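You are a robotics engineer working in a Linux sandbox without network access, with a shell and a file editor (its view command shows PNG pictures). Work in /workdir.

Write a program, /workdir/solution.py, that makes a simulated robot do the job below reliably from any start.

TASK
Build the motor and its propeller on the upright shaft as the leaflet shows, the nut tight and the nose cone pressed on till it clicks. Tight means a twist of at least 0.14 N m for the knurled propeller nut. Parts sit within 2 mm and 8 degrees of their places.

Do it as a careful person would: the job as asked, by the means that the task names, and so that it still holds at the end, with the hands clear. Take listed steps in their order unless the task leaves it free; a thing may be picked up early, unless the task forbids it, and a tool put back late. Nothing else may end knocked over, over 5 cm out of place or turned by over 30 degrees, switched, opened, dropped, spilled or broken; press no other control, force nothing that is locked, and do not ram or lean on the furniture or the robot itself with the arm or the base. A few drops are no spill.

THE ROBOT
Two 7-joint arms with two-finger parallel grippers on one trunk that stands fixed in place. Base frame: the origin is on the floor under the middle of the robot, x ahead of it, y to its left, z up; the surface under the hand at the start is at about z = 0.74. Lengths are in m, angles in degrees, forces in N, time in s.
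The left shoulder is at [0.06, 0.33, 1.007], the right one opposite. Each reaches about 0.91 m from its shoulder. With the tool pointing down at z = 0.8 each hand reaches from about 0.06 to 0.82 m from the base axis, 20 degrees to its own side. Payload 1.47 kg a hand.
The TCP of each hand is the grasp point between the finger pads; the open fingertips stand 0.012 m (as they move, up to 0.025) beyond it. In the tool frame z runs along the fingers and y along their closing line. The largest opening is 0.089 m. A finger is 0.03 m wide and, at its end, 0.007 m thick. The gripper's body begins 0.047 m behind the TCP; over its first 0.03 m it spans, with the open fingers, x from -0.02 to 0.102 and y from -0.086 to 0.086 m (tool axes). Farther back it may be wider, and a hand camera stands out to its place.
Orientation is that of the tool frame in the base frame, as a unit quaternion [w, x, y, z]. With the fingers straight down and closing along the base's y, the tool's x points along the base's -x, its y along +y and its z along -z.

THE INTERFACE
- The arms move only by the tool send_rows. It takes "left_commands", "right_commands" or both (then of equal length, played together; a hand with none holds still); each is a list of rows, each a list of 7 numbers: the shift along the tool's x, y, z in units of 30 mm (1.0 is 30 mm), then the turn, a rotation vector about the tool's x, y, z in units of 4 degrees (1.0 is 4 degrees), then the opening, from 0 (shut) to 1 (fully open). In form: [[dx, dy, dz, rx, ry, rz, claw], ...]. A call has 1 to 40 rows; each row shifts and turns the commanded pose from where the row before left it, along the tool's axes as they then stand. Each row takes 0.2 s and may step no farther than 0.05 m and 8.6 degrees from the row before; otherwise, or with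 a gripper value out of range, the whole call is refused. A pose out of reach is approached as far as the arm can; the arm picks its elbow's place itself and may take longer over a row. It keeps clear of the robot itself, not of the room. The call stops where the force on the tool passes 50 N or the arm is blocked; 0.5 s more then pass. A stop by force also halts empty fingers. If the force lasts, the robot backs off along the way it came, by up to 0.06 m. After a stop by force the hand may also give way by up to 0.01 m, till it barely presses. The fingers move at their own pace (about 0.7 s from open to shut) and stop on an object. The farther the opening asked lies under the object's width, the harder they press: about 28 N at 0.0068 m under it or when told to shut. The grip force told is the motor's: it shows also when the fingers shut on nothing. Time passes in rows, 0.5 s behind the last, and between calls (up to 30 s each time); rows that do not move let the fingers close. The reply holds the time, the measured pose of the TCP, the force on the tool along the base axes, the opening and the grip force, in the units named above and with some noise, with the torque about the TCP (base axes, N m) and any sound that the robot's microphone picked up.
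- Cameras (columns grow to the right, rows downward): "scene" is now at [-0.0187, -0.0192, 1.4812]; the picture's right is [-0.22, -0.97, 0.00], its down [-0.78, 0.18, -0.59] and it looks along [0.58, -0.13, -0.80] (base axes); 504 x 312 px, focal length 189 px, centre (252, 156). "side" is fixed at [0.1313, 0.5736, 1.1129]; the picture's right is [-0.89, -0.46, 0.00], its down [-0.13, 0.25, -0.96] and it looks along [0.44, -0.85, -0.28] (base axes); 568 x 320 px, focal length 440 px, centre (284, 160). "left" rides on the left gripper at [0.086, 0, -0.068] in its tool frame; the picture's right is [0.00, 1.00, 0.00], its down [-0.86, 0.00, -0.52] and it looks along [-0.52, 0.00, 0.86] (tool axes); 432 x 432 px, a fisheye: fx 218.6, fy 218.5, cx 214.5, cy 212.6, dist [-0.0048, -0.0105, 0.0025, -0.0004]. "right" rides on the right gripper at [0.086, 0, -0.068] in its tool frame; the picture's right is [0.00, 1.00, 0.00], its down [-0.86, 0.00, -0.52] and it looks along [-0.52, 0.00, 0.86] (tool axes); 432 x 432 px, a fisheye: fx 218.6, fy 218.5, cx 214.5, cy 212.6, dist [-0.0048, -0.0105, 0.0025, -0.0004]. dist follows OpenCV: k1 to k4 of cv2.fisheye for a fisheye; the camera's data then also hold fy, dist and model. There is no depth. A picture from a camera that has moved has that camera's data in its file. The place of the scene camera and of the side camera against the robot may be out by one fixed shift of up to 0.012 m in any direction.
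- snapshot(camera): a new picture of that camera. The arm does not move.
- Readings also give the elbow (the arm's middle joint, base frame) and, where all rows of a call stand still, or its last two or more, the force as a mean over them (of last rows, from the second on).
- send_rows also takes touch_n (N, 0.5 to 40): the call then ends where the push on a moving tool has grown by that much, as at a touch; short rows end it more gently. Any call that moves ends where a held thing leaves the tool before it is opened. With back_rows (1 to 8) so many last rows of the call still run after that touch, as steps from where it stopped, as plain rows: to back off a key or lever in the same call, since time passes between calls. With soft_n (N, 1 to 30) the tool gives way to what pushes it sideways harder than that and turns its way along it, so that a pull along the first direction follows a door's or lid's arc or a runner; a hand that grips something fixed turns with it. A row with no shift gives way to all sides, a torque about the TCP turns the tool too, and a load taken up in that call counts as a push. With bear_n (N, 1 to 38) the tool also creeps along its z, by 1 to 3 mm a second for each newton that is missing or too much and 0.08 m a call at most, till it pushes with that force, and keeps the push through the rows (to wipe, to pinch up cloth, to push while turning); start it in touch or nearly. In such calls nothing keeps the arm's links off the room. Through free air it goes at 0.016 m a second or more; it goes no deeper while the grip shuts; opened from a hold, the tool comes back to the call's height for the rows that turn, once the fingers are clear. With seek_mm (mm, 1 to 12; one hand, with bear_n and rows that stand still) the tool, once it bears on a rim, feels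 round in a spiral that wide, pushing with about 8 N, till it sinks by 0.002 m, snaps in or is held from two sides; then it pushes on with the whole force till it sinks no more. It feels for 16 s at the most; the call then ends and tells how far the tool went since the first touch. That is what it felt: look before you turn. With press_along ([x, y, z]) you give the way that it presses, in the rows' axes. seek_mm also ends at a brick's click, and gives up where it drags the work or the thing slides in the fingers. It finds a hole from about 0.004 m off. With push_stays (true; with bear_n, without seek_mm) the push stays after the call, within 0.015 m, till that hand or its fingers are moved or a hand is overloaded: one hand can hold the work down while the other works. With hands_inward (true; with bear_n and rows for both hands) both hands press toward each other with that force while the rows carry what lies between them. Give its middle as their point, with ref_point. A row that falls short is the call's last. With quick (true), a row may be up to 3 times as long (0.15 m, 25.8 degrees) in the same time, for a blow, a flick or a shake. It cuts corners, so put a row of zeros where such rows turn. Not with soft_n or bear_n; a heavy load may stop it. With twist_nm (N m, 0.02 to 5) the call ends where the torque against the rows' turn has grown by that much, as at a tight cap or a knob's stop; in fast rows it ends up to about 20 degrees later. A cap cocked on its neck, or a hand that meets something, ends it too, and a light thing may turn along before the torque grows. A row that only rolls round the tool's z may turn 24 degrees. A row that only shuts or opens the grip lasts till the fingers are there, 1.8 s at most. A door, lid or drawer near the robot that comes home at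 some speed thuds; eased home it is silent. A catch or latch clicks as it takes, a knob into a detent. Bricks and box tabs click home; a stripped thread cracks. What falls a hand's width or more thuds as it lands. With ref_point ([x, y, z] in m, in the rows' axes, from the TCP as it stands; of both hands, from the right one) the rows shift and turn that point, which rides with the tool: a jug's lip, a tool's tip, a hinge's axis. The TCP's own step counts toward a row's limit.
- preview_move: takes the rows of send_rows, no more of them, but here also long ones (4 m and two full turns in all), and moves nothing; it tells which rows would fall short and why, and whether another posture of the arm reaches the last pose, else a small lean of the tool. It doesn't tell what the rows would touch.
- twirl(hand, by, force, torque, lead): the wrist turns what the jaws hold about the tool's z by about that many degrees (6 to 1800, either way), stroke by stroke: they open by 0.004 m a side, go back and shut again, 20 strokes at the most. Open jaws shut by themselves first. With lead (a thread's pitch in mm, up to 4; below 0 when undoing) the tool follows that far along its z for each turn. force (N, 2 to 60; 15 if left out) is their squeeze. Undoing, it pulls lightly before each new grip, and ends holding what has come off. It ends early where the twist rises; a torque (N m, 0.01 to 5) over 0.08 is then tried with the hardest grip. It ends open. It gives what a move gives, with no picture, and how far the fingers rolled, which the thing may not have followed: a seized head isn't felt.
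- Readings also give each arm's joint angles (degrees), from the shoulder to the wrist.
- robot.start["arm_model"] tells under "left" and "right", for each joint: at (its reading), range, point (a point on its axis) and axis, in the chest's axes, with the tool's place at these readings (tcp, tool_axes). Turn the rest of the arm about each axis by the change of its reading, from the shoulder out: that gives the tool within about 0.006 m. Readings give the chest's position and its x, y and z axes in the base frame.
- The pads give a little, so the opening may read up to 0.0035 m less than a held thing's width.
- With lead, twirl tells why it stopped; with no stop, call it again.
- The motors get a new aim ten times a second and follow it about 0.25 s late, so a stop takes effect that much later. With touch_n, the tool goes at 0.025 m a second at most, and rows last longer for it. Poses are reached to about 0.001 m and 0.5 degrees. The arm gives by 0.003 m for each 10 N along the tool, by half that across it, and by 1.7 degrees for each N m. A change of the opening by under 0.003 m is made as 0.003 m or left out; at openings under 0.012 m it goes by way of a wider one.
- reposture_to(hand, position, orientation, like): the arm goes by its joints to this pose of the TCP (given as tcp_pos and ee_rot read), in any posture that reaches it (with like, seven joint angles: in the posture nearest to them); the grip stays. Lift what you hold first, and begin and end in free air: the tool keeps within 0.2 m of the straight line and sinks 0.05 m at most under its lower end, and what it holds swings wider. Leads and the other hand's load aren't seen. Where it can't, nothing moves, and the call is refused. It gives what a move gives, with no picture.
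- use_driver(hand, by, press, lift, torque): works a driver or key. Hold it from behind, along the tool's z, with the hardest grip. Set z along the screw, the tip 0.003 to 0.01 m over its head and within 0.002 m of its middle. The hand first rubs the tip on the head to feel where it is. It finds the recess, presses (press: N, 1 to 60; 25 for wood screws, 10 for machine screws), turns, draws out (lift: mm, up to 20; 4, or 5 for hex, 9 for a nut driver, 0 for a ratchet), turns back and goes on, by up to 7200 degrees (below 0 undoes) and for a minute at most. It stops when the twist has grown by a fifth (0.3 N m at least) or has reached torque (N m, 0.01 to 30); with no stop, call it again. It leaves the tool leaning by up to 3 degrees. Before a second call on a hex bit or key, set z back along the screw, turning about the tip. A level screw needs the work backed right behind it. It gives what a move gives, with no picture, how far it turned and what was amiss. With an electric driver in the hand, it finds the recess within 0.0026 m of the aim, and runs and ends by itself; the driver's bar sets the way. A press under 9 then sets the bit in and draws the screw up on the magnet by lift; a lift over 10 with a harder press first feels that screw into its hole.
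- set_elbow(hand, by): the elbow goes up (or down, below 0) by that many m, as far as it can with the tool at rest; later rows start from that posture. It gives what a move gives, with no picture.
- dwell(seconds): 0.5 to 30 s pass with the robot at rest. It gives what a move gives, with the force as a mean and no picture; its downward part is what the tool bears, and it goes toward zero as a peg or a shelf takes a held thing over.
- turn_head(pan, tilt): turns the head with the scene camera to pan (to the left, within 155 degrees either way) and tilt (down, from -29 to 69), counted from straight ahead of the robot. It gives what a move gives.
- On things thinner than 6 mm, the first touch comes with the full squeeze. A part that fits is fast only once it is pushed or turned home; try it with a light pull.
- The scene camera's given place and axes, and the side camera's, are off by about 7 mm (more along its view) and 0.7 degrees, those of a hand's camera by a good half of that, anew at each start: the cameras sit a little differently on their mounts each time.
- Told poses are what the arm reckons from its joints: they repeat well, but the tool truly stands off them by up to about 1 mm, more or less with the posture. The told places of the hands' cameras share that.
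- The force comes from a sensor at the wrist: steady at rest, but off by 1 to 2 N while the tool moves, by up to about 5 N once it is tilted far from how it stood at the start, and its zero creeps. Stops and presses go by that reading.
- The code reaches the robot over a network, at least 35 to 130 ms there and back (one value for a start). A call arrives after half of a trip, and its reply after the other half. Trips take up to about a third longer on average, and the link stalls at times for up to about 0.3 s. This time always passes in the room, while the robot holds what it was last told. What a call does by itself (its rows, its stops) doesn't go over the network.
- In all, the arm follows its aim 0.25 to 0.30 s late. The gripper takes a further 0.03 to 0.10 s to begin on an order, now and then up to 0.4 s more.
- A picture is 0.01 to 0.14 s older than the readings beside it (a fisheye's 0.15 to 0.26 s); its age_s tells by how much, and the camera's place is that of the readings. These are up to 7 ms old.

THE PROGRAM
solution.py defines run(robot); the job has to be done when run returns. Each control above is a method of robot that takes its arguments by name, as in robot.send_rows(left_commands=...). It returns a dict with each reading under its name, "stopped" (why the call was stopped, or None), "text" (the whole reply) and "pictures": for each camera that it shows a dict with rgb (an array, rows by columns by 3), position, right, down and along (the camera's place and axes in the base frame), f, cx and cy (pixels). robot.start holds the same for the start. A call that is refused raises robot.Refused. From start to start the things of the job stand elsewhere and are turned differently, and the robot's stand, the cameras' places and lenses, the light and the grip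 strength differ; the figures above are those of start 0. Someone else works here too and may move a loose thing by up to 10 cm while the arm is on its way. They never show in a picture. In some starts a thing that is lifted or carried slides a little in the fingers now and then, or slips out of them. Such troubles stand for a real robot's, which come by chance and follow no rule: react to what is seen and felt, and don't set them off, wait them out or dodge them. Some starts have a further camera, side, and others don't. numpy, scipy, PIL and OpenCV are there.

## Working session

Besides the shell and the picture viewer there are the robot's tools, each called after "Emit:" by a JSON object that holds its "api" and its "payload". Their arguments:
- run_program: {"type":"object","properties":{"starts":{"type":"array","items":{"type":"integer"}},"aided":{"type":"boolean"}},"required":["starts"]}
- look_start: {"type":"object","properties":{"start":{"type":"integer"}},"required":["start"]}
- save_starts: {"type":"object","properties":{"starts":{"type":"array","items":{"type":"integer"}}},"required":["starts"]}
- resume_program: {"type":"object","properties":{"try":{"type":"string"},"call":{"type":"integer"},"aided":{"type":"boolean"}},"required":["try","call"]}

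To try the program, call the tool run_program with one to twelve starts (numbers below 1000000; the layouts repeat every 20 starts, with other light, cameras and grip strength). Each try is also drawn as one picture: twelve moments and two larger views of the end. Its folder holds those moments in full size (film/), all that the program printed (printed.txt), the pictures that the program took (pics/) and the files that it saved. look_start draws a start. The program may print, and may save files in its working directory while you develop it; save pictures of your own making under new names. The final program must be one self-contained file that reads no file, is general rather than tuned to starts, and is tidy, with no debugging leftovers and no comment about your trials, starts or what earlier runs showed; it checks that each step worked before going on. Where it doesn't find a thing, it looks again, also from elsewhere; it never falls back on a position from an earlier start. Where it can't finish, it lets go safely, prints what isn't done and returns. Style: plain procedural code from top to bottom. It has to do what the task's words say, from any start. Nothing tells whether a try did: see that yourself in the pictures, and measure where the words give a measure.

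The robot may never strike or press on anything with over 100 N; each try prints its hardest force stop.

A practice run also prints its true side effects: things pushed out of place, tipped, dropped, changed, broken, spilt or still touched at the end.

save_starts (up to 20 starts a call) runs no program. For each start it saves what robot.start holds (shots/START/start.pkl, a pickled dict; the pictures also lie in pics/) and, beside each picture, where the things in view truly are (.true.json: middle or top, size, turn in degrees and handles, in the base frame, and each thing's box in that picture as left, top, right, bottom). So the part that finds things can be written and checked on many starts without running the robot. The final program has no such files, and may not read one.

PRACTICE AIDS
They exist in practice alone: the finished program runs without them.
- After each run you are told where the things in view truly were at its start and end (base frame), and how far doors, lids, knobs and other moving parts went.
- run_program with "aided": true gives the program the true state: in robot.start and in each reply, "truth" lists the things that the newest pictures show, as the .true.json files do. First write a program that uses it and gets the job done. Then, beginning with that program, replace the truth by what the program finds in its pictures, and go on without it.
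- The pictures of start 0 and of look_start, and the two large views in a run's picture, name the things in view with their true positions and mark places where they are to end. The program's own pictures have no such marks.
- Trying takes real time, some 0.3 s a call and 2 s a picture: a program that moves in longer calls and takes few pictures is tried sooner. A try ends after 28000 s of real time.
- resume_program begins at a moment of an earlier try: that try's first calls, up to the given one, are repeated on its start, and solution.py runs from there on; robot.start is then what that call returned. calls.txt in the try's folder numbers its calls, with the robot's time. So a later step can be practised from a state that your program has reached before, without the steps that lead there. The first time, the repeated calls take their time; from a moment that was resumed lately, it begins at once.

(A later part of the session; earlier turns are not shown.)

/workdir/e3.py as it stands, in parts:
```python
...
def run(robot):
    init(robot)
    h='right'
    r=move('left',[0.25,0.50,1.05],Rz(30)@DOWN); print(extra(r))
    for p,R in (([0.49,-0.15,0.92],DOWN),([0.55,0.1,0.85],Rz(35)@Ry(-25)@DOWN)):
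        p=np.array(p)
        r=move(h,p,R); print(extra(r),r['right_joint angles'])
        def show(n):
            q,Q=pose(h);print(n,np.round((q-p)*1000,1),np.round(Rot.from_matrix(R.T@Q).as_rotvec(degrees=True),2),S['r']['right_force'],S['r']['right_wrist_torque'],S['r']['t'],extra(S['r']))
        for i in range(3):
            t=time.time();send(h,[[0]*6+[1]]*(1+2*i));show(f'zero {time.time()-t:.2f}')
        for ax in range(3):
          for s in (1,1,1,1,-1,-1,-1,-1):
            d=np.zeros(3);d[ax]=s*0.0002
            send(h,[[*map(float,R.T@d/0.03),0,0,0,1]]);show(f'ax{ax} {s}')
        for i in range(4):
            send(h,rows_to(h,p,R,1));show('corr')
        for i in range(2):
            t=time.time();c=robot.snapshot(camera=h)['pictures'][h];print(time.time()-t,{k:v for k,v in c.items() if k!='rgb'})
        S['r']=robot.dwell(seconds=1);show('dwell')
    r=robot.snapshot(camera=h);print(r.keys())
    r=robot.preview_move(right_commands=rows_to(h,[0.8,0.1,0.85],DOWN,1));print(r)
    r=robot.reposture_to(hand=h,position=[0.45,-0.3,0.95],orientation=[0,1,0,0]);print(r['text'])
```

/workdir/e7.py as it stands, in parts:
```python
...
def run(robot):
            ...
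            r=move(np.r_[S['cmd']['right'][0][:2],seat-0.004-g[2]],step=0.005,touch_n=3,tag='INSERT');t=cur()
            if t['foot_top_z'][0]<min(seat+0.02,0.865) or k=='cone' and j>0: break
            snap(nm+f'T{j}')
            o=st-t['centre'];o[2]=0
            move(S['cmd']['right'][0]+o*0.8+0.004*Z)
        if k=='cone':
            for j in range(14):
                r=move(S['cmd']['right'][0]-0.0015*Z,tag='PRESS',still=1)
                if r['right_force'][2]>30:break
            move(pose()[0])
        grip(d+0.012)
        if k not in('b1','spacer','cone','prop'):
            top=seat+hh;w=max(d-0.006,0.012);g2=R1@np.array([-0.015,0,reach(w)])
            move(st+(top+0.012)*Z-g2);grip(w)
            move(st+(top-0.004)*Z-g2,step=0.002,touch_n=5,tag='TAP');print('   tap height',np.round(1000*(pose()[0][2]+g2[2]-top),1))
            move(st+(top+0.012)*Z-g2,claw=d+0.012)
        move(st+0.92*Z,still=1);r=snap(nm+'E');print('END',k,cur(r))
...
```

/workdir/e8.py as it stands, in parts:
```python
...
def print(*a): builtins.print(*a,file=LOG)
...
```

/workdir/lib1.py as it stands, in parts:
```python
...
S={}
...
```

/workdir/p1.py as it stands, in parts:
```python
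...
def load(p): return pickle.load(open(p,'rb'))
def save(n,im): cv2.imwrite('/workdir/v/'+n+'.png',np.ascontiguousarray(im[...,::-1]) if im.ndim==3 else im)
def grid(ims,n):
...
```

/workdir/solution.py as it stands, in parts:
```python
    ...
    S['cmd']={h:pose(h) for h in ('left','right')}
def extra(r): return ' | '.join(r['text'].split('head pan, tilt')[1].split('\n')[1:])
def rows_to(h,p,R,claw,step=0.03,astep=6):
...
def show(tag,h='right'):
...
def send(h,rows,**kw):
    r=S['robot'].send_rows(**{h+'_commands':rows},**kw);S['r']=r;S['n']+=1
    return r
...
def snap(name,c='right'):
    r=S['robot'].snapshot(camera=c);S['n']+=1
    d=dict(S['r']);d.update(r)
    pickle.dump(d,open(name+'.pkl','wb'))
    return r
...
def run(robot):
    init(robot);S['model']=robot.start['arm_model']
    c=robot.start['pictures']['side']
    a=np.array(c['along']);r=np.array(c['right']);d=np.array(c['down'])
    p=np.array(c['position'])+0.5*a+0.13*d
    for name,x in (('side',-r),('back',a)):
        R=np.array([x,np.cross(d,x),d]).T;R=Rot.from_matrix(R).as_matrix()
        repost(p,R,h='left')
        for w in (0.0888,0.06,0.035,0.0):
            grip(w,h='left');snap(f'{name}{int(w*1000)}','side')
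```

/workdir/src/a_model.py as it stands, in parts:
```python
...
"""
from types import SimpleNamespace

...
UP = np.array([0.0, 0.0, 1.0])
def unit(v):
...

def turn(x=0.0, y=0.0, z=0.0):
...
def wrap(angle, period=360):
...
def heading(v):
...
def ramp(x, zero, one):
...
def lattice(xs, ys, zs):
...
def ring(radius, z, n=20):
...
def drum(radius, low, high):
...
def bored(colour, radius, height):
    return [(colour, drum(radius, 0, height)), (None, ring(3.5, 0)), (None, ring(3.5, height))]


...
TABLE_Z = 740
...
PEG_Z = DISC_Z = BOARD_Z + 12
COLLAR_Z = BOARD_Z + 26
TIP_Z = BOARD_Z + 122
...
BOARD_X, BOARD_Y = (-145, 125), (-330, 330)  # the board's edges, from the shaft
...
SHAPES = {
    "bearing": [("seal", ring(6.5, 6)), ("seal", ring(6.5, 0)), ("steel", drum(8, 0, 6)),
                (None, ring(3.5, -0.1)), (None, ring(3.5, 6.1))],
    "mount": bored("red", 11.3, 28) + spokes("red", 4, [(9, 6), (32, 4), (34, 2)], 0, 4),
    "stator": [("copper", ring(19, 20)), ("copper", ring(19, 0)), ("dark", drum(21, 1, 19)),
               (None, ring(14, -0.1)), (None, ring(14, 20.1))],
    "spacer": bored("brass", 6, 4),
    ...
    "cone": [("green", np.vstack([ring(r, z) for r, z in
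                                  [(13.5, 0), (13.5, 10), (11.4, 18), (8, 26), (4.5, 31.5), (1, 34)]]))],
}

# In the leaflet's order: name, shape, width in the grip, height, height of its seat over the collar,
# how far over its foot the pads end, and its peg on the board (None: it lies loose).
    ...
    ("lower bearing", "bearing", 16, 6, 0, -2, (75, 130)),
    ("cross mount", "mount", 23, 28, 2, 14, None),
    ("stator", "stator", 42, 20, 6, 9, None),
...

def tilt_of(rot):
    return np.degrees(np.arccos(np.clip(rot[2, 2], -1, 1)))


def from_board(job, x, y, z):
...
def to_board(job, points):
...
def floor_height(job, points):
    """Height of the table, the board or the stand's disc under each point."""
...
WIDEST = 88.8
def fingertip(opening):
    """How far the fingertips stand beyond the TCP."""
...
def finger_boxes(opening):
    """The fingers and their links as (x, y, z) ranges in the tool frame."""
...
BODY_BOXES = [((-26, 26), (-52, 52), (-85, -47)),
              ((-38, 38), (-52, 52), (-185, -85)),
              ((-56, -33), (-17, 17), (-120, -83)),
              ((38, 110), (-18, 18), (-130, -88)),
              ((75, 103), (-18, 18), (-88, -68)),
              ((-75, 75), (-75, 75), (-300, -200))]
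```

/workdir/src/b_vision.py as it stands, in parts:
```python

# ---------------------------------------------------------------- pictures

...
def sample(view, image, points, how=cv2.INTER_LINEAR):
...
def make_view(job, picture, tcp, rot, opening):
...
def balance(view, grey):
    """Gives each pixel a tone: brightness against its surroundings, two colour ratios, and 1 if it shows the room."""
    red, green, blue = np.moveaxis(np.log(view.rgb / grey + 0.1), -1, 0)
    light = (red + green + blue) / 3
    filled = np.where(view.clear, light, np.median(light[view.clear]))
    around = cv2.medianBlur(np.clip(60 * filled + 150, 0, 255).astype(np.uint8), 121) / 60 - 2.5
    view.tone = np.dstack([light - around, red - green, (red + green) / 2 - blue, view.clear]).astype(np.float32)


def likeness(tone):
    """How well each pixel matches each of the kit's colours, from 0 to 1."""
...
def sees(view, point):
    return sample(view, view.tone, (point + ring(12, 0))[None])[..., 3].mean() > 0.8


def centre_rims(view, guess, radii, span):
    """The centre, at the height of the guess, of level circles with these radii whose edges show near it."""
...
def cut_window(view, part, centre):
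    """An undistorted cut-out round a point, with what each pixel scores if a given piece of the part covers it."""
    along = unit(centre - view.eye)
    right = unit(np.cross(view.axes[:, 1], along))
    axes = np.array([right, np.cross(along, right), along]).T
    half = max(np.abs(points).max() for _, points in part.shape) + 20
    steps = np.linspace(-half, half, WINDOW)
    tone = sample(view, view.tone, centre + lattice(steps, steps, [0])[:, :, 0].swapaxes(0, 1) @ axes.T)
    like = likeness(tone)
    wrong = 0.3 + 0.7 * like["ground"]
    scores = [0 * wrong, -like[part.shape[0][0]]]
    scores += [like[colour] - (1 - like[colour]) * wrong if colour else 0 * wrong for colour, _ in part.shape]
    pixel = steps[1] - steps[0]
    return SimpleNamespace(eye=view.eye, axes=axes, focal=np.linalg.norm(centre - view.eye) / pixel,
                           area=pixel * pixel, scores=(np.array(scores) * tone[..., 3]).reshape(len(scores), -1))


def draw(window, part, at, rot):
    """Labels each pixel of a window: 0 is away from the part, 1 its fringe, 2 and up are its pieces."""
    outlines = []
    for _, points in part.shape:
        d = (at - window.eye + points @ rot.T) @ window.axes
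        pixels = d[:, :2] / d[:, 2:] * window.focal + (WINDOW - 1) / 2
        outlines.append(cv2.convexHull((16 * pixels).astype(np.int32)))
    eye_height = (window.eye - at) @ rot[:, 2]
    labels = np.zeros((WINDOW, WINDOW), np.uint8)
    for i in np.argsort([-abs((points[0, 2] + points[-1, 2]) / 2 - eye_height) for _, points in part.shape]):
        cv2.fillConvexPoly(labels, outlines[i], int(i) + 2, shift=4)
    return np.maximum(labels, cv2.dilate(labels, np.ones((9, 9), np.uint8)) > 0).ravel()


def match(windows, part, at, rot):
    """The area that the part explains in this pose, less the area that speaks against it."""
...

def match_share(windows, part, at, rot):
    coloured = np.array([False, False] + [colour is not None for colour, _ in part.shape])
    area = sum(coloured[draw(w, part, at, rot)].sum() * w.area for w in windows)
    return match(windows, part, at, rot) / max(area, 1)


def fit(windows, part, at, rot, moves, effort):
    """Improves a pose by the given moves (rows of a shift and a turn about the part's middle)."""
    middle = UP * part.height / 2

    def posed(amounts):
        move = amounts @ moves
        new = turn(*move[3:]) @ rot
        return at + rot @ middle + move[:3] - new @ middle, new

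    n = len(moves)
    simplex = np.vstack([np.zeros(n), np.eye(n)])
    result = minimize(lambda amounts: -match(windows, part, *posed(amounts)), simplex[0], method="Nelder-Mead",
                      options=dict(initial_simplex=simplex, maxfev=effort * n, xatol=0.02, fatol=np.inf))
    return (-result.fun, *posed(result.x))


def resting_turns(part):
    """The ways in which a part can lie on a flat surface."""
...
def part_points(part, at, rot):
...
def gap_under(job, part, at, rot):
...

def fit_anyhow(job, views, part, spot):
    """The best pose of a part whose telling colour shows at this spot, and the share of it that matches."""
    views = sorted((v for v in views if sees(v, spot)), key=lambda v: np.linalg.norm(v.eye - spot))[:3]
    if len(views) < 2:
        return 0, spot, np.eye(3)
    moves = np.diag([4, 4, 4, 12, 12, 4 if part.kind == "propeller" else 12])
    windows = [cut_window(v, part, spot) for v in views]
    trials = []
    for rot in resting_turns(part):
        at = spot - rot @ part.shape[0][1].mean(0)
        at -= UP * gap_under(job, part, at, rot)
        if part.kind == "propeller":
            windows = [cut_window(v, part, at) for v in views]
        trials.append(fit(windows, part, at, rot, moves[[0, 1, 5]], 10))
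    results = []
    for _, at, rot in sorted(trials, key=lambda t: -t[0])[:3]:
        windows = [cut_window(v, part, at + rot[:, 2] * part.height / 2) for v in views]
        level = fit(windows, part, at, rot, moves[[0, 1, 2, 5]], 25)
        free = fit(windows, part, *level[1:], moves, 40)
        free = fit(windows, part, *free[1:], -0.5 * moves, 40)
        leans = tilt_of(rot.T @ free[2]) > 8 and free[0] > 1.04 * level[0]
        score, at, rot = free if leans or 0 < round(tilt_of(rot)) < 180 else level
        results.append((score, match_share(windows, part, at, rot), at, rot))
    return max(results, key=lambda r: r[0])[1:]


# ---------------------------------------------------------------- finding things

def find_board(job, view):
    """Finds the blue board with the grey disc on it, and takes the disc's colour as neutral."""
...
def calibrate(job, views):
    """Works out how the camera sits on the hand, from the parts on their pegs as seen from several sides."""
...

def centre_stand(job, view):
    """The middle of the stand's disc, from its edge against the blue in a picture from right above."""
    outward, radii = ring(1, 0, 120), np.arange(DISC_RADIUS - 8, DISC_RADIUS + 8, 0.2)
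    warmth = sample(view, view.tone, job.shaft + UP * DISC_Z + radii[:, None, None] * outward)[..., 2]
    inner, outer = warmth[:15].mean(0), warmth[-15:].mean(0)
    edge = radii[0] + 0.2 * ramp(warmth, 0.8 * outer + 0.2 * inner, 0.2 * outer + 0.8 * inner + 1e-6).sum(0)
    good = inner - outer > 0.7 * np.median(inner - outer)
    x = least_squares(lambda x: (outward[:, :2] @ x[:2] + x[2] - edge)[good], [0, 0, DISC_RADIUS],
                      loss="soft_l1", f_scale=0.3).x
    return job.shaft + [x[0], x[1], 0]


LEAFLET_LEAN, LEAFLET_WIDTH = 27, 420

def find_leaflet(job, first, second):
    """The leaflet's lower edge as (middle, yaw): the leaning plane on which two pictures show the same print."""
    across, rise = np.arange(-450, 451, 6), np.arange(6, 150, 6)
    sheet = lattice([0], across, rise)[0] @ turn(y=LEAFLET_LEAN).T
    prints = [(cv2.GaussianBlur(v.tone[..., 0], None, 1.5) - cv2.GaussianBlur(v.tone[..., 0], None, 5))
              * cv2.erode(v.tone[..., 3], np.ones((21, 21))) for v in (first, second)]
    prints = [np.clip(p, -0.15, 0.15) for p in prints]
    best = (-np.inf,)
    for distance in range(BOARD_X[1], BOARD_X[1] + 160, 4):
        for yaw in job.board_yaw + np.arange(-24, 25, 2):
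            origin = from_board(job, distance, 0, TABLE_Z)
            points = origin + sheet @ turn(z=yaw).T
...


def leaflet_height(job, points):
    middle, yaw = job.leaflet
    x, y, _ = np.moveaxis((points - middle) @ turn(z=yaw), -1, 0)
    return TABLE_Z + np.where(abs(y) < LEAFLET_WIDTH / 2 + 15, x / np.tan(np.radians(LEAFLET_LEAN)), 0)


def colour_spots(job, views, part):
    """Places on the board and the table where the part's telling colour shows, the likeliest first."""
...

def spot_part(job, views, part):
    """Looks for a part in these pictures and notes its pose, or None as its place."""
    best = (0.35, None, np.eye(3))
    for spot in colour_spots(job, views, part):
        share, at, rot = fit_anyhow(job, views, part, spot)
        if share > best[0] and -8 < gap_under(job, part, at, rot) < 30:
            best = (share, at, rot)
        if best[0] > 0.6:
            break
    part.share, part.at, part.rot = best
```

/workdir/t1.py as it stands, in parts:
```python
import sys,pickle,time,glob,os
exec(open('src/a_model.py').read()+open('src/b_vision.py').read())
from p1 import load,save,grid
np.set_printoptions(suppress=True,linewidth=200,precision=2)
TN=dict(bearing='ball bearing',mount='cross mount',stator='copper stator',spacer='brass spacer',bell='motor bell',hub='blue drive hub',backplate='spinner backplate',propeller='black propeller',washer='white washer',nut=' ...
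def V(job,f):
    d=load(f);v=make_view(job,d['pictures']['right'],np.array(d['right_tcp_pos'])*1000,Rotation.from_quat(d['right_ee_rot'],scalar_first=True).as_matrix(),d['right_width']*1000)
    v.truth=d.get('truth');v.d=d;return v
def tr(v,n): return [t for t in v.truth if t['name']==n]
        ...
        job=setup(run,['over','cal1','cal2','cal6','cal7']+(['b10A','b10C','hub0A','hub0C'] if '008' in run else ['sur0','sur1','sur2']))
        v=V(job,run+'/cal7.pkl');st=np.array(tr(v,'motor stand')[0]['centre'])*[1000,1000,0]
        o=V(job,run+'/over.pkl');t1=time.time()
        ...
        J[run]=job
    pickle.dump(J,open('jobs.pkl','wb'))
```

```bash
cd /workdir && cat > t3.py <<'E'
from t1 import *
J=load('jobs.pkl')
K='b1 mount stator b2 spacer bell hub plate prop washer nut cone'.split()
RIM=dict(mount=[11.3,8.2],stator=[11.7])
E={k:[] for k in K};ims=[]
for run in sorted(glob.glob('runs/008_*')):
    job=J[run];row={}
    for k,p in zip(K,job.parts):
        fs=sorted(glob.glob(f'{run}/{k}?S.pkl'))
        if not fs: continue
        v=V(job,fs[-1]);tcp=np.array(v.d['right_tcp_pos'])*1000
        t=min(tr(v,TN[p.kind]),key=lambda t:np.linalg.norm(np.array(t['centre'])*1000-tcp),default=None)
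        if t is None or t['centre'][2]<.86: continue
        c=np.array(t['centre'])*1000
        if k=='cone':
            f=fit([cut_window(v,p,c)],p,c-UP*17+[1,1,0],np.eye(3),np.eye(6)[:2]*2,40)[1]
        else: f=centre_rims(v,c+UP*p.height/2+[.7,2,0],RIM.get(k,[p.width/2,3.3]),5)
        row[k]=(f-c)[:2]
    m=np.median(list(row.values()),0)
    st=np.array(tr(v,'motor stand')[0]['centre'])*[1000,1000,0];st=np.round(st,-1)
    print(run,m,(centre_stand(job,V(job,run+'/cal7.pkl'))-st)[:2],(centre_stand(job,V(job,run+'/cal6.pkl'))-st)[:2])
    for k in row:E[k].append(row[k]-m)
for k in K: a=np.array(E[k]);print(k,a.mean(0),a.std(0),np.abs(a).max(0))
d=load('runs/008_start12/cone0A.pkl');print([t for t in d['truth'] if 'nut' in t['name']])
E
python t3.py
cat > t4.py <<'E'
from t1 import *
J=load('jobs.pkl');S=[]
for run in sorted(glob.glob('runs/008_*')):
    job=J[run];p=job.parts[-1];ws=[]
    for f in sorted(glob.glob(run+'/*.pkl'))[::3]:
        d=load(f);t=[t for t in d['truth'] if 'cone' in t['name']]
        if not t or t[0]['tilt']>1 or t[0]['centre'][2]>.77: continue
        v=V(job,f);c=np.array(t[0]['centre'])*1000
        if sees(v,c) and np.linalg.norm(v.eye-c)<300 and unit(v.eye-c)[2]<.85: S.append((cut_window(v,p,c),c-17*UP))
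print(len(S));S=S[:60]
zs=[0,10,16,22,27,31,34]
def sh(r): p.shape=[('green',np.vstack([ring(a,z) for a,z in zip([r[0],*r],zs)]))]
r=np.array([13.5,12,10,7.5,5,1])
for it in range(2):
    sh(r);S=[(w,fit([w],p,a,np.eye(3),np.eye(6)[:2],20)[1] if it else a) for w,a in S]
    def f(r): sh(r);return -sum(match([w],p,a,np.eye(3)) for w,a in S)
    r=minimize(f,r,method='Nelder-Mead',options=dict(initial_simplex=r+np.vstack([np.zeros(6),np.eye(6)]),maxfev=250)).x;print(r)
E
python t4.py
```

```text
runs/008_start0 [-0.15  0.98] [-0.75  0.73] [-0.11  0.18]
runs/008_start10 [-0.5  -0.52] [-0.66 -0.28] [-0.49 -0.41]
runs/008_start12 [-1.12  0.1 ] [-0.89 -0.54] [-1.18 -0.94]
runs/008_start14 [-0.28 -0.28] [0.01 0.22] [-0.12 -0.07]
runs/008_start16 [-0.03 -0.19] [-0.58 -0.47] [-0.52 -1.08]
runs/008_start18 [0.01 0.32] [-0.05  0.34] [0.19 0.01]
runs/008_start19 [0.24 1.08] [0.23 0.97] [0.42 0.6 ]
runs/008_start3 [ 0.43 -0.17] [-0.34  0.13] [ 0.4 -0.2]
runs/008_start5 [-1.21  0.56] [-0.85  0.67] [-0.92  1.31]
runs/008_start6 [-0.1   0.02] [0.03 0.52] [ 0.57 -0.55]
runs/008_start8 [0.39 0.26] [0.36 0.08] [0.65 0.09]
runs/008_start9 [0.12 0.53] [-0.31  0.36] [ 0.14 -0.05]
b1 [ 0.01 -0.27] [0.32 0.38] [0.59 1.04]
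mount [-0.19 -0.12] [0.31 0.29] [0.78 0.68]
stator [1.44 5.8 ] [2.13 2.28] [6.52 7.88]
b2 [-0.2   0.03] [0.34 0.36] [0.7  0.72]
spacer [0.15 0.08] [0.15 0.28] [0.47 0.47]
bell [ 0.09 -0.04] [0.3  0.36] [0.66 0.68]
hub [-0.02 -0.13] [0.25 0.33] [0.58 0.99]
plate [0.   0.05] [0.25 0.31] [0.49 0.63]
prop [-0.31 -0.23] [0.36 0.33] [1.07 0.7 ]
washer [0.06 0.22] [0.25 0.31] [0.49 0.59]
nut [-0.18 -0.12] [0.3  0.34] [0.54 0.76]
cone [-0.04  0.08] [0.18 0.33] [0.41 0.55]
[{'name': 'knurled propeller nut', 'centre': [0.44, -0.2, 0.853], 'size': [0.025, 0.025, 0.014], 'yaw': -53.0, 'tilt': 0, 'foot_top_z': [0.846, 0.86]}]
20
[11.78 12.06  9.94  7.68  4.9   1.99]
[11.77 12.06  9.92  7.67  4.79  1.85]
```

```bash
cd /workdir && cat > t5.py <<'E'
from t1 import *
J=load('jobs.pkl');ims=[]
for run in sorted(glob.glob('runs/008_*')):
    job=J[run];p=job.parts[2]
    fs=sorted(glob.glob(f'{run}/stator?S.pkl'))
    if not fs: continue
    v=V(job,fs[-1]);c=np.array(tr(v,TN[p.kind])[0]['centre'])*1000
    f=fit([cut_window(v,p,c)],p,c-UP*10+[1,1,0],np.eye(3),np.eye(6)[:2]*2,40)[1]
    print(run,(f-c)[:2],*[(centre_rims(v,c+UP*h+[.7,2,0],r,5)-c)[:2] for h,r in ((10,[12.5]),(9,[12.5,14.3]),(8,[12.5,21]))])
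    a=np.arange(-25,25,.16);im=np.clip(sample(v,v.rgb,f+lattice(a,a,[19])[:,:,0],cv2.INTER_CUBIC)*1.5,0,255).astype(np.uint8)
    for r in (12,14,19,21):
        for q in ring(r,0,40): im[int((q[0]+25)/.16),int((q[1]+25)/.16)]=0,255,255
    ims.append(im)
save('a',grid(ims[:5],5))
E
python t5.py
```

```text
runs/008_start0 [-0.51  1.51] [1.07 1.73] [-0.45  0.25] [2.14 0.69]
runs/008_start10 [-0.53  0.19] [0.91 7.33] [-0.42 -1.03] [1.84 0.12]
runs/008_start12 [-0.69  0.72] [0.75 1.4 ] [-0.78 -0.33] [1.2 1.8]
runs/008_start14 [0.21 0.55] [-2.85  6.15] [ 0.47 -0.75] [2.28 1.01]
runs/008_start16 [-0.19 -0.36] [2.1  6.31] [-0.23 -1.51] [ 2.39 -1.16]
runs/008_start18 [0.04 0.92] [-2.18  7.07] [ 0.14 -0.19] [2.31 1.53]
runs/008_start19 [-0.37  1.49] [3.24 7.22] [-0.34  0.2 ] [1.63 2.14]
runs/008_start5 [-1.17  1.17] [-3.66  1.09] [-1.01  0.05] [1.31 1.4 ]
runs/008_start6 [-0.14  0.17] [-0.17 -0.43] [-0.16 -0.78] [-0.13 -0.12]
runs/008_start8 [-0.08  0.96] [3.39 6.7 ] [-0.17 -0.04] [1.78 2.25]
runs/008_start9 [-0.18 -0.04] [-0.17  7.15] [ 0.06 -1.03] [2.56 0.22]
```

View /workdir/v/a.png

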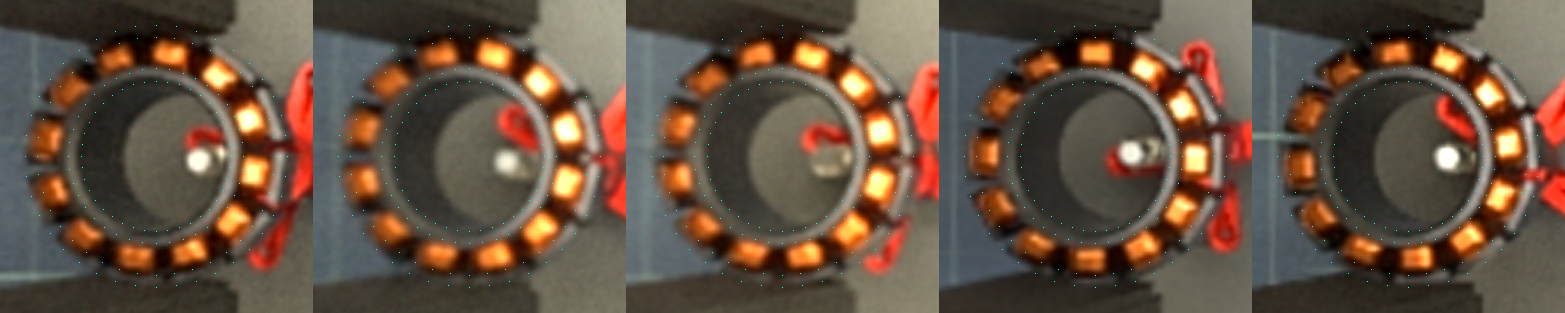

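```bash
cd /workdir && python - <<'E'
import re
s=open('src/a_model.py').read()
s=s.replace('''    return [(colour, drum(radius, 0, height)), (None, ring(3.5, 0)), (None, ring(3.5, height))]''','''    return [(colour, drum(radius, 0, height)), ("hole", ring(3, 0)), ("hole", ring(3, height))]''')
s=s.replace('''    "stator": [("copper", ring(19, 20)), ("copper", ring(19, 0)), ("dark", drum(21, 1, 19)),
               (None, ring(14, -0.1)), (None, ring(14, 20.1))],''','''    "stator": [("copper", ring(19, 19)), ("copper", ring(19, 1)), ("dark", drum(21, 3, 17)),
               (None, ring(14, 0.9)), (None, ring(14, 19.1))],''')
s=s.replace("[(13.5, 0), (13.5, 10), (11.4, 18), (8, 26), (4.5, 31.5), (1, 34)]","[(13, 0), (13, 10), (12.2, 16), (10, 22), (7.8, 27), (4.9, 31), (2, 34)]")
a=s.index("# In the leaflet's order");b=s.index('def tilt_of')
s=s[:a]+'''# In the leaflet's order: name, shape, width, height, height of its seat over the collar, the band of its wall
# that can be gripped, how far over its foot the pads should end, and its peg on the board (None: it lies loose).
STEPS = [
    ("lower bearing", "bearing", 16, 6, 0, (0, 6), -2, (75, 130)),
    ("cross mount", "mount", 22.6, 28, 2, (10, 28), 14, None),
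    ("stator", "stator", 42, 20, 6, (2, 18), 9, None),
    ("upper bearing", "bearing", 16, 6, 26, (0, 6), -1, (75, 190)),
    ("spacer", "spacer", 12, 4, 32, (0, 4), -2, (75, 250)),
    ("bell", "bell", 50, 30, 11, (0, 30), 12, None),
    ("drive hub", "hub", 22, 10, 41, (0, 10), 0, (75, -130)),
    ("backplate", "backplate", 42, 4, 51, (0, 4), -2, (-5, -155)),
    ("propeller", "propeller", 22, 12, 55, (0, 12), 0, (-85, -180)),
    ("washer", "washer", 19, 3, 67, (0, 3), -2, (75, -190)),
    ("nut", "nut", 25, 14, 77, (0, 14), 2, (75, -250)),
    ("nose cone", "cone", 27, 34, 88, (0, 10), 2, None),
]
NUT_TRAVEL, NUT_PITCH, NUT_TORQUE = 6, 1.0, 0.2
CONE_TRAVEL = 2
ONE_WAY_UP = ("mount", "bell", "cone")
LYING_TILT = {"mount": 121, "stator": 90, "bell": 90, "hub": 90, "nut": 90, "cone": 106}


def list_parts():
    """A part's pose is the middle of its foot (at) and its axes (rot)."""
    return [SimpleNamespace(name=name, kind=kind, shape=SHAPES[kind], width=width, height=height, band=band,
                            seat=COLLAR_Z + seat, pad_end=pad_end, peg=peg, at=None, rot=np.eye(3), done=False)
            for name, kind, width, height, seat, band, pad_end, peg in STEPS]


'''+s[b:]
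s+='''

def tool_axes(yaw, tilt):
    """Fingers down with the camera on the side of yaw, then swung toward that side by tilt."""
    return turn(z=yaw) @ turn(y=-tilt) @ np.diag([1.0, -1.0, -1.0])


def box_skins(boxes, spacing):
    skins = []
    for box in boxes:
        points = lattice(*(np.linspace(a, b, int((b - a) / spacing) + 2) for a, b in box))
        outside = np.ones(points.shape[:3], bool)
        outside[1:-1, 1:-1, 1:-1] = False
        skins.append(points[outside])
    return np.vstack(skins)
'''
open('src/a_model.py','w').write(s)

s=open('src/b_vision.py').read()
s=s.replace('''    view.tone = np.dstack([light - around, red - green, (red + green) / 2 - blue, view.clear]).astype(np.float32)''','''    light -= np.maximum(around, -0.45)
    view.tone = np.dstack([light, red - green, (red + green) / 2 - blue, view.clear]).astype(np.float32)''')
a=s.index('    like = likeness(tone)\n    wrong');b=s.index('def draw(')
s=s[:a]+'''    like, pixel = likeness(tone), steps[1] - steps[0]
    wrong = 0.3 + 0.7 * like["ground"]
    score = {colour: match - (1 - match) * wrong for colour, match in like.items()}
    dip = cv2.morphologyEx(tone[..., 0], cv2.MORPH_BLACKHAT, np.ones((int(10 / pixel) | 1,) * 2))
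    score["hole"], score[None] = 6 * ramp(dip, 0.1, 0.6), 0 * wrong
    scores = [score[None], -like[part.shape[0][0]]] + [score[colour] for colour, _ in part.shape]
    return SimpleNamespace(eye=view.eye, axes=axes, focal=np.linalg.norm(centre - view.eye) / pixel, area=pixel ** 2,
                           scores=(np.array(scores) * tone[..., 3]).reshape(len(scores), -1),
                           clear=tone[..., 3].ravel())


'''+s[b:]
a=s.index('def match_share');b=s.index('def fit(')
s=s[:a]+'''def match_share(windows, part, at, rot):
    """From -1 to 1: how well the part matches as a whole, and in its telling colour."""
    labels = [draw(w, part, at, rot) for w in windows]
    scores = np.concatenate([w.scores[label, np.arange(label.size)] for w, label in zip(windows, labels)])
    clear, labels = np.concatenate([w.clear for w in windows]), np.concatenate(labels)
    colours = [None, None] + [colour for colour, _ in part.shape]
    solid = np.array([colour not in (None, "hole") for colour in colours])[labels]
    telling = np.array([colour == colours[2] for colour in colours])[labels]
    return min(scores[solid | (labels == 1)].sum() / (clear[solid].sum() + 1),
               scores[telling | (labels == 1)].sum() / (clear[telling].sum() + 100) + 0.3)


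'''+s[b:]
a=s.index('def fit_anyhow');b=s.index('# ---------------------------------------------------------------- finding things')
s=s[:a]+'''def may_lean(job, heights, part, at, rot):
    """Whether there is an edge or another thing under the part that it could be leaning on."""
    return np.ptp(height_at(heights, part_points(part, at, rot)[:, None] + ring(6, 0, 6))) > 3


def fit_anyhow(job, views, part, spot):
    """The best pose of a part whose telling colour shows at this spot, and the share of it that matches."""
    views = sorted((v for v in views if sees(v, spot)), key=lambda v: np.linalg.norm(v.eye - spot))[:4]
    if len(views) < 2:
        return 0, spot, np.eye(3)
    moves = np.diag([4, 4, 4, 12, 12, 4 if part.kind == "propeller" else 12])
    windows = [cut_window(v, part, spot) for v in views]
    trials = []
    for rot in resting_turns(part):
        at = spot - rot @ part.shape[0][1].mean(0)
        at -= UP * gap_under(job, part, at, rot)
        trials.append(fit(windows, part, at, rot, moves[[0, 1, 5]], 10))
    heights = height_map(job, part)
    results = []
    for _, at, rot in sorted(trials, key=lambda t: -t[0])[:3] + trials[:1]:
        windows = [cut_window(v, part, at + rot[:, 2] * part.height / 2) for v in views]
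        score, at, rot = fit(windows, part, at, rot, moves[[0, 1, 2, 5]], 25)
        if part.kind != "propeller" and may_lean(job, heights, part, at, rot):
            free = fit(windows, part, at, rot, moves, 40)
            free = fit(windows, part, *free[1:], -0.5 * moves, 40)
            if tilt_of(rot.T @ free[2]) > 7 and free[0] > 1.03 * score:
                score, at, rot = free[0] / 1.03, free[1], free[2]
        results.append((score, match_share(windows, part, at, rot), at, rot))
    _, share, at, rot = max(results, key=lambda r: r[0])
    if rot[2, 2] < 0 and part.kind not in ONE_WAY_UP:
        at, rot = at + rot[:, 2] * part.height, rot @ turn(x=180)
    return share, at, rot


'''+s[b:]
a=s.index('def find_leaflet');b=s.index('def leaflet_height')
s=s[:a]+'''def find_leaflet(job, views):
    """The leaflet's lower edge as (middle, yaw): the leaning plane on which the pictures show the same print."""
    across, rise = np.arange(-450, 451, 6), np.arange(6, 150, 6)
    sheet = lattice([0], across, rise)[0] @ turn(y=LEAFLET_LEAN).T
    prints = [(cv2.GaussianBlur(v.tone[..., 0], None, 1.5) - cv2.GaussianBlur(v.tone[..., 0], None, 5))
              * cv2.erode(v.tone[..., 3], np.ones((15, 15))) for v in views]
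    best = (-np.inf,)
    for distance in range(BOARD_X[1], BOARD_X[1] + 160, 4):
        for yaw in job.board_yaw + np.arange(-24, 25, 2):
            origin = from_board(job, distance, 0, TABLE_Z)
            points = origin + sheet @ turn(z=yaw).T
            seen = np.clip([sample(v, p, points) for v, p in zip(views, prints)], -0.1, 0.1)
            agreement = ((seen.sum(0) ** 2 - (seen ** 2).sum(0)) / ((seen != 0).sum(0) + 1) ** 2).sum(1)
            if agreement.sum() > best[0]:
                best = (agreement.sum(), origin, yaw, agreement)
    _, origin, yaw, agreement = best
    covered = np.convolve(agreement, np.ones(LEAFLET_WIDTH // 6), "same")
    return origin + turn(z=yaw)[:, 1] * across[covered > 0.99 * covered.max()].mean(), yaw


'''+s[b:]
s=s.replace("def centre_stand(job, view):","def centre_stand(job, view):").replace("< LEAFLET_WIDTH / 2 + 15","< LEAFLET_WIDTH / 2 + 25")
a=s.index('def spot_part')
s=s[:a]+'''def spot_part(job, views, part):
    """Looks for a part in these pictures and notes its pose; its place is None if it does not show."""
    others = [p.at + p.rot[:, 2] * p.height / 2 for p in job.parts if p is not part and p.at is not None]
    best = (0.35, None, np.eye(3))
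    for spot in colour_spots(job, views, part):
        share, at, rot = fit_anyhow(job, views, part, spot)
        taken = any(np.linalg.norm(at + rot[:, 2] * part.height / 2 - other) < 12 for other in others)
        if share > best[0] and not taken and -8 < gap_under(job, part, at, rot) < 30:
            best = (share, at, rot)
        if best[0] > 0.6:
            break
    _, part.at, part.rot = best


def confirm(views, part):
    """Centres a part where it is expected, and tells whether it really is there."""
    middle = part.at + part.rot[:, 2] * part.height / 2
    views = sorted((v for v in views if sees(v, middle)), key=lambda v: np.linalg.norm(v.eye - middle))[:2]
    windows = [cut_window(v, part, middle) for v in views]
    if not windows:
        return False
    _, at, rot = fit(windows, part, part.at, part.rot, np.diag([2, 2, 0, 0, 0, 2])[[0, 1, 5]], 30)
    if match_share(windows, part, at, rot) < 0.3:
        return False
    part.at, part.rot = at, rot
    return True
'''
s=s.replace("(point + ring(12, 0))[None])[..., 3].mean() > 0.8","(point + ring(10, 0))[None])[..., 3].mean() > 0.7")
open('src/b_vision.py','w').write(s)
E
cat > src/c_plan.py <<'E'


# ---------------------------------------------------------------- planning

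MAP_CORNER, MAP_STEP, MAP_SIZE = np.array([0, -900]), 2, (550, 750)
CLUTTER_Y, CLUTTER_Z = BOARD_Y[1] + 50, TABLE_Z + 50  # other people's things lie past the board's left end
WORK_YAW, WORK_TILT = 90, 25  # at this tilt the camera looks down and the shaft passes the gripper's body
TRAVEL_Z = TIP_Z + 58
BODY_SKIN = box_skins(BODY_BOXES, 14)


def height_map(job, without):
    """The top of everything known on the table, but for one part."""
    cells = lattice(*(MAP_CORNER[i] + MAP_STEP * np.arange(MAP_SIZE[i]) for i in (0, 1)), [0])[:, :, 0]
    heights = np.maximum(floor_height(job, cells), np.minimum(leaflet_height(job, cells), TABLE_Z + 380))
    heights = np.maximum(heights, CLUTTER_Z * (to_board(job, cells)[..., 1] > CLUTTER_Y)).astype(np.float32)
    pieces = [job.shaft + ring(8, TIP_Z)]
    for part in job.parts:
        if part.peg:
            rests = (-75, 0, 75) if part.kind == "propeller" else (0,)
            pieces += [from_board(job, part.peg[0], part.peg[1] + y, 0) + ring(5, PEG_Z) for y in rests]
        if part.at is not None and part is not without:
            pieces += [part.at + points @ part.rot.T for _, points in part.shape]
    for points in pieces:
        outline = cv2.convexHull(((points[:, :2] - MAP_CORNER) / MAP_STEP).round().astype(np.int32)[:, ::-1].copy())
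        heights = np.maximum(heights, cv2.fillConvexPoly(np.zeros_like(heights), outline, points[:, 2].max()))
    return heights


def height_at(heights, points):
    cell = np.clip(((points[..., :2] - MAP_CORNER) / MAP_STEP).round().astype(int), 0, np.array(MAP_SIZE) - 1)
    return heights[cell[..., 0], cell[..., 1]]


def widened(heights, margin):
    size = 2 * round(margin / MAP_STEP) + 1
    return cv2.dilate(heights, cv2.getStructuringElement(cv2.MORPH_ELLIPSE, (size, size)))


def obstacle_maps(job, part):
    heights = height_map(job, part)
    return {margin: widened(heights, margin) for margin in (0, 2, 6, 16)}


def intrusion(heights, points, headroom=0):
    return max(0, (height_at(heights, points) + headroom - points[:, 2]).max())


def crowding(maps, fingers, tcp, rot):
    """A cost for how close the gripper comes to other things; 100 or more where it would hit them."""
    fingers, body = tcp + fingers @ rot.T, tcp + BODY_SKIN @ rot.T
    return (100 * (intrusion(maps[0], fingers) + intrusion(maps[2], body, 2) > 0)
            + 6 * ramp(intrusion(maps[2], fingers), 0, 2) + 2 * ramp(intrusion(maps[6], fingers), 0, 4)
            + 6 * ramp(intrusion(maps[6], body, 8), 0, 4) + 2 * ramp(intrusion(maps[16], body, 16), 0, 8))


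def stretch(job, tcp, rot):
    """How far the arm has to stretch from the shoulder to the wrist."""
    to_wrist = tcp - 247 * rot[:, 2] - job.shoulder
    return np.linalg.norm(to_wrist - 76 * unit(to_wrist - (to_wrist @ rot[:, 2]) * rot[:, 2]))


def strain(job, tcp, yaw, tilt):
    """A cost for how awkward a pose is for the arm, which likes the camera turned somewhat to the left."""
    off = yaw - heading(tcp - job.shoulder)
    return (abs(off - 65) / 60 + 100 * (abs(off) > 150)
            + max(0, stretch(job, tcp, tool_axes(yaw, tilt)) - 600) ** 2 / 150)


def lean_in(yaw, rot):
    """The angle from the vertical to a part's axis, toward the side of yaw."""
    return np.degrees(np.arctan2(rot[:, 2] @ turn(z=yaw)[:, 0], rot[2, 2]))


def holds_on(part):
    """Where the pads can take a part: its width there, the lines of contact, the point at which they should end
    and how far they should reach past it, and a direction that they must close square to, all in its own frame."""
    low, high = part.band
    line = np.linspace(low, high, 9)[:, None] * UP
    if tilt_of(part.rot) < 45:
        return [(part.width, line, part.pad_end * UP, 0, np.array([1, 0, 0]) if part.kind == "propeller" else UP)]
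    if part.kind == "mount":
        sides = [turn(z=45 + 90 * i)[:, 0] for i in range(4)]
        return [(54, 23 * side + np.linspace(0, 4, 9)[:, None] * UP, 23 * side + 2 * UP, 8, side) for side in sides]
    return [(part.width, line, line.mean(0), 6, UP)]


def list_grasps(job, part, maps, tilts):
    """All ways to take a part from where it lies, each with a cost."""
    azimuth = heading(part.at - job.shoulder)
    first_yaw = heading(part.rot[:, 2] if 5 < tilt_of(part.rot) < 175 else part.rot[:, 0])
    grasps = []
    for (width, line, point, bite, square), spare in product(holds_on(part), (16, 8)):
        fingers = box_skins(finger_boxes(width + spare), 6)
        shut_tips = box_skins(finger_boxes(width)[::4], 6)
        contact = part.at + line @ part.rot.T
        for yaw, tilt, pad_x in product(azimuth + wrap(first_yaw - azimuth + np.arange(0, 360, 15)), tilts, (0, -6, -11)):
            rot = tool_axes(yaw, tilt)
            skew = np.degrees(np.arcsin(np.clip(np.abs(rot[:, 1] @ part.rot @ np.c_[UP, square]).max(), 0, 1)))
            if skew > (5 if part.kind == "propeller" else 27):
                continue
            tcp = part.at + part.rot @ point - rot @ [pad_x, 0, fingertip(width) - bite]
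            raised = intrusion(maps[0], tcp + shut_tips @ rot.T, 0.7)
            tcp = tcp + UP * raised
            x, _, z = ((contact - tcp) @ rot).T
            overlap = np.ptp(line[:, 2]) * np.mean(ramp(np.minimum(15 - abs(x), fingertip(width) - z), 0, 3))
            cost = (8 / (overlap + 0.05) + abs(pad_x) / 15 + skew / 6 + 2 * (spare < 16)
                    + crowding(maps, fingers, tcp, rot) + strain(job, tcp, yaw, tilt))
            if cost < 100:
                grasps.append(SimpleNamespace(cost=cost, yaw=yaw, tilt=tilt, width=width, opening=width + spare,
                                              grounded=raised > 0, held=(part.at - tcp) @ rot, held_rot=rot.T @ part.rot))
    return grasps


def grasp_tcp(part, grasp):
    return part.at - tool_axes(grasp.yaw, grasp.tilt) @ grasp.held


def threading_yaw(job, part, grasp):
    """The hand's yaw at the shaft that lines up the mount's arms and the blades with the board, as in the leaflet."""
    yaw = job.board_yaw + WORK_YAW
    if part.kind in ("mount", "propeller"):
        yaw -= wrap(heading(tool_axes(0, grasp.tilt) @ grasp.held_rot[:, 0]), 90)
    return yaw


def plan_pick(job, part):
    """How to take an upright part so that it can go straight onto the shaft."""
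    grasps = list_grasps(job, part, obstacle_maps(job, part), (0, 12, WORK_TILT, 35))
    for grasp in grasps:
        grasp.cost += (abs(grasp.tilt - WORK_TILT) / 12 + abs(threading_yaw(job, part, grasp) - WORK_YAW) / 20
                       + 3 * sum(abs(wrap(grasp.yaw - yaw, 180)) < 25 for yaw in job.blocked_yaws))
    for grasp in sorted(grasps, key=lambda g: g.cost)[:60:3]:
        if can_follow(job, route(job, grasp_tcp(part, grasp), grasp.yaw, grasp.tilt)):
            return grasp
    return None


def plan_laydown(job, part, grasp, tilt, maps):
    """Free, flat places to set a held part down with the hand at this tilt, as (tcp, yaw), the best first."""
    spots = job.shaft + lattice(np.arange(-260, 81, 30), np.arange(-390, 271, 30), [0]).reshape(-1, 3)
    spots[:, 2] = floor_height(job, spots)
    room = min(np.abs(part_points(part, 0, np.eye(3))).max(), 40) + 22
    level = (height_at(widened(maps[0], room), spots) <= spots[:, 2]) & (spots[:, 0] > 300)
    level &= height_at(-widened(-maps[0], room), spots) >= spots[:, 2]
    fingers = box_skins(finger_boxes(grasp.width + 10), 6)
    places = []
    for spot, off in product(spots[level], range(-120, 121, 30)):
        yaw = heading(spot - job.shoulder) + off
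        rot = tool_axes(yaw, tilt)
        points = part_points(part, rot @ grasp.held, rot @ grasp.held_rot)
        tcp = spot - [*points.mean(0)[:2], min(points[:, 2].min(), (fingers @ rot[2]).min() - 1)]
        cost = crowding(maps, fingers, tcp, rot) + strain(job, tcp, yaw, tilt) + np.linalg.norm(spot - part.at) / 300
        if cost < 100 and intrusion(maps[2], tcp + points) < 1:
            places.append((cost, tcp, yaw))
    return [place[1:] for place in sorted(places, key=lambda place: place[0])]


def plan_turnover(job, part):
    """How to take a part that is tilted, overturned or hemmed in, and where to set it down nearer to upright."""
    maps = obstacle_maps(job, part)
    grasps = list_grasps(job, part, maps, (-35, -25, -12, 0, 12, 25, 35, 48, 60))
    for grasp in grasps:
        lean = lean_in(grasp.yaw, part.rot)
        if abs(lean) > 150:
            side = 1 if grasp.tilt < 12 else -1
            lean = wrap(lean - side * LYING_TILT[part.kind])
        grasp.end_tilt = np.clip(grasp.tilt + lean, -35, 60)
        rot = tool_axes(0, grasp.end_tilt)
        lowest = part_points(part, rot @ grasp.held, rot @ grasp.held_rot)[:, 2].min()
        drop = lowest - min(rot[2] @ [x, 0, fingertip(grasp.width)] for x in (-15, 15))
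        grasp.cost += (min(((grasp.tilt + lean - grasp.end_tilt) / 8) ** 2, 25) + max(drop, 0) / 3
                       + (abs(grasp.tilt - 15) + abs(grasp.end_tilt - 15)) / 40
                       + 3 * sum(abs(grasp.yaw - yaw) < 25 for yaw in job.blocked_yaws))
    for grasp in sorted(grasps, key=lambda g: g.cost)[:60:3]:
        way_in = route(job, grasp_tcp(part, grasp), grasp.yaw, grasp.tilt)
        if can_follow(job, way_in):
            for tcp, yaw in plan_laydown(job, part, grasp, grasp.end_tilt, maps)[:60:5]:
                if can_follow(job, way_in + route(job, tcp, yaw, grasp.end_tilt, way_in[-1])):
                    return grasp, tcp, yaw
    raise Trouble(f"the hand can't get at the {part.name}")
E
cat > src/d_move.py <<'E'


# ---------------------------------------------------------------- moving

class Trouble(Exception):
    """A step did not work out."""


def quaternion_axes(quaternion):
    return Rotation.from_quat(np.roll(quaternion, -1)).as_matrix()


def note(job, reply):
    job.tcp, job.rot = 1000 * np.array(reply["right_tcp_pos"]), quaternion_axes(reply["right_ee_rot"])
    job.force, job.opening = np.array(reply["right_force"]), 1000 * reply["right_width"]
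    job.stopped, job.heard = reply.get("stopped"), str(reply.get("heard"))


def step_row(at, rot, next_at, next_rot, opening):
    shift = rot.T @ (next_at - at) / 30
    twist = Rotation.from_matrix(rot.T @ next_rot).as_rotvec(degrees=True) / 4
    return [float(v) for v in (*shift, *twist, min(opening / WIDEST, 1))]


def path_rows(job, path, step, swing):
    """Rows that lead from the arm's present aim through poses given as (tcp, yaw, tilt)."""
    rows, pose, rot = [], np.hstack([job.aim, job.yaw, job.tilt]), job.aim_rot
    for goal in map(np.hstack, path):
        count = int(max(np.linalg.norm((goal - pose)[:3]) / step, np.linalg.norm((goal - pose)[3:]) / swing)) + 1
        for following in np.linspace(pose, goal, count + 1)[1:]:
            rows.append(step_row(pose[:3], rot, following[:3], tool_axes(*following[3:]), job.claw))
            pose, rot = following, tool_axes(*following[3:])
    return rows


def can_follow(job, path):
    try:
        reply = job.robot.preview_move(right_commands=path_rows(job, path, 200, 30))
    except job.robot.Refused:
        return False
    return "right hand would fall short" not in reply


def follow(job, path, step=45, settle=False, **options):
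    """Moves through the poses and tells whether the arm got to the last without being stopped."""
    rows = path_rows(job, path, step, 7.5)
    if settle:
        rows += [[0] * 6 + rows[-1][6:]] * 2
    for first in range(0, len(rows), 40):
        note(job, job.robot.send_rows(right_commands=rows[first:first + 40], **options))
        if job.stopped:
            break
    at, yaw, tilt = path[-1]
    rot = tool_axes(yaw, tilt)
    error = Rotation.from_matrix(rot.T @ job.rot).as_rotvec(degrees=True)
    arrived = not job.stopped and np.linalg.norm(job.tcp - at) < 4 and np.linalg.norm(error) < 2
    if arrived:
        job.aim, job.aim_rot, job.yaw, job.tilt = (at + job.tcp) / 2, rot @ turn(*error / 2), yaw, tilt
    else:
        adopt_pose(job, (job.yaw + yaw) / 2)
    return arrived


def adopt_pose(job, near_yaw):
    """Takes the measured pose as the arm's aim."""
    job.aim, job.aim_rot = job.tcp, job.rot
    job.yaw = near_yaw + wrap(heading(job.rot[:, 1]) + 90 - near_yaw)
    job.tilt = np.degrees(np.arctan2(job.rot[2, 0], -job.rot[2, 2]))


def go(job, at, **options):
    return follow(job, [(at, job.yaw, job.tilt)], **options)


def at_height(point, z):
    return np.array([point[0], point[1], z])


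def route(job, tcp, yaw, tilt, start=None):
    """Straight up, across above the shaft with the hand hanging fairly straight, and straight down."""
    here, here_yaw, here_tilt = start or (job.aim, job.yaw, job.tilt)
    swung = min(tilt, here_tilt) < -5 or max(tilt, here_tilt) > 40
    over_here, over_there = (at_height(p, max(p[2], TRAVEL_Z + 30 * swung)) for p in (here, tcp))
    return [(over_here, here_yaw, here_tilt), (over_here, here_yaw, np.clip(here_tilt, 0, 35)),
            (over_there, yaw, np.clip(tilt, 0, 35)), (over_there, yaw, tilt), (tcp, yaw, tilt)]


def travel(job, tcp, yaw, tilt):
    if not follow(job, route(job, tcp, yaw, tilt), settle=True):
        raise Trouble("the arm did not get where it was sent" + (f" ({job.stopped})" if job.stopped else ""))


def grip(job, opening):
    job.claw = opening
    note(job, job.robot.send_rows(right_commands=[[0] * 6 + [float(min(opening / WIDEST, 1))]] * 3))


def untwist(job, tcp):
    """Brings the arm, in free air, into its plain elbow-up posture with the hand at this place."""
    azimuth, rot = heading(tcp - job.shoulder), tool_axes(WORK_YAW, WORK_TILT)
    note(job, job.robot.reposture_to(hand="right", position=(tcp / 1000).tolist(),
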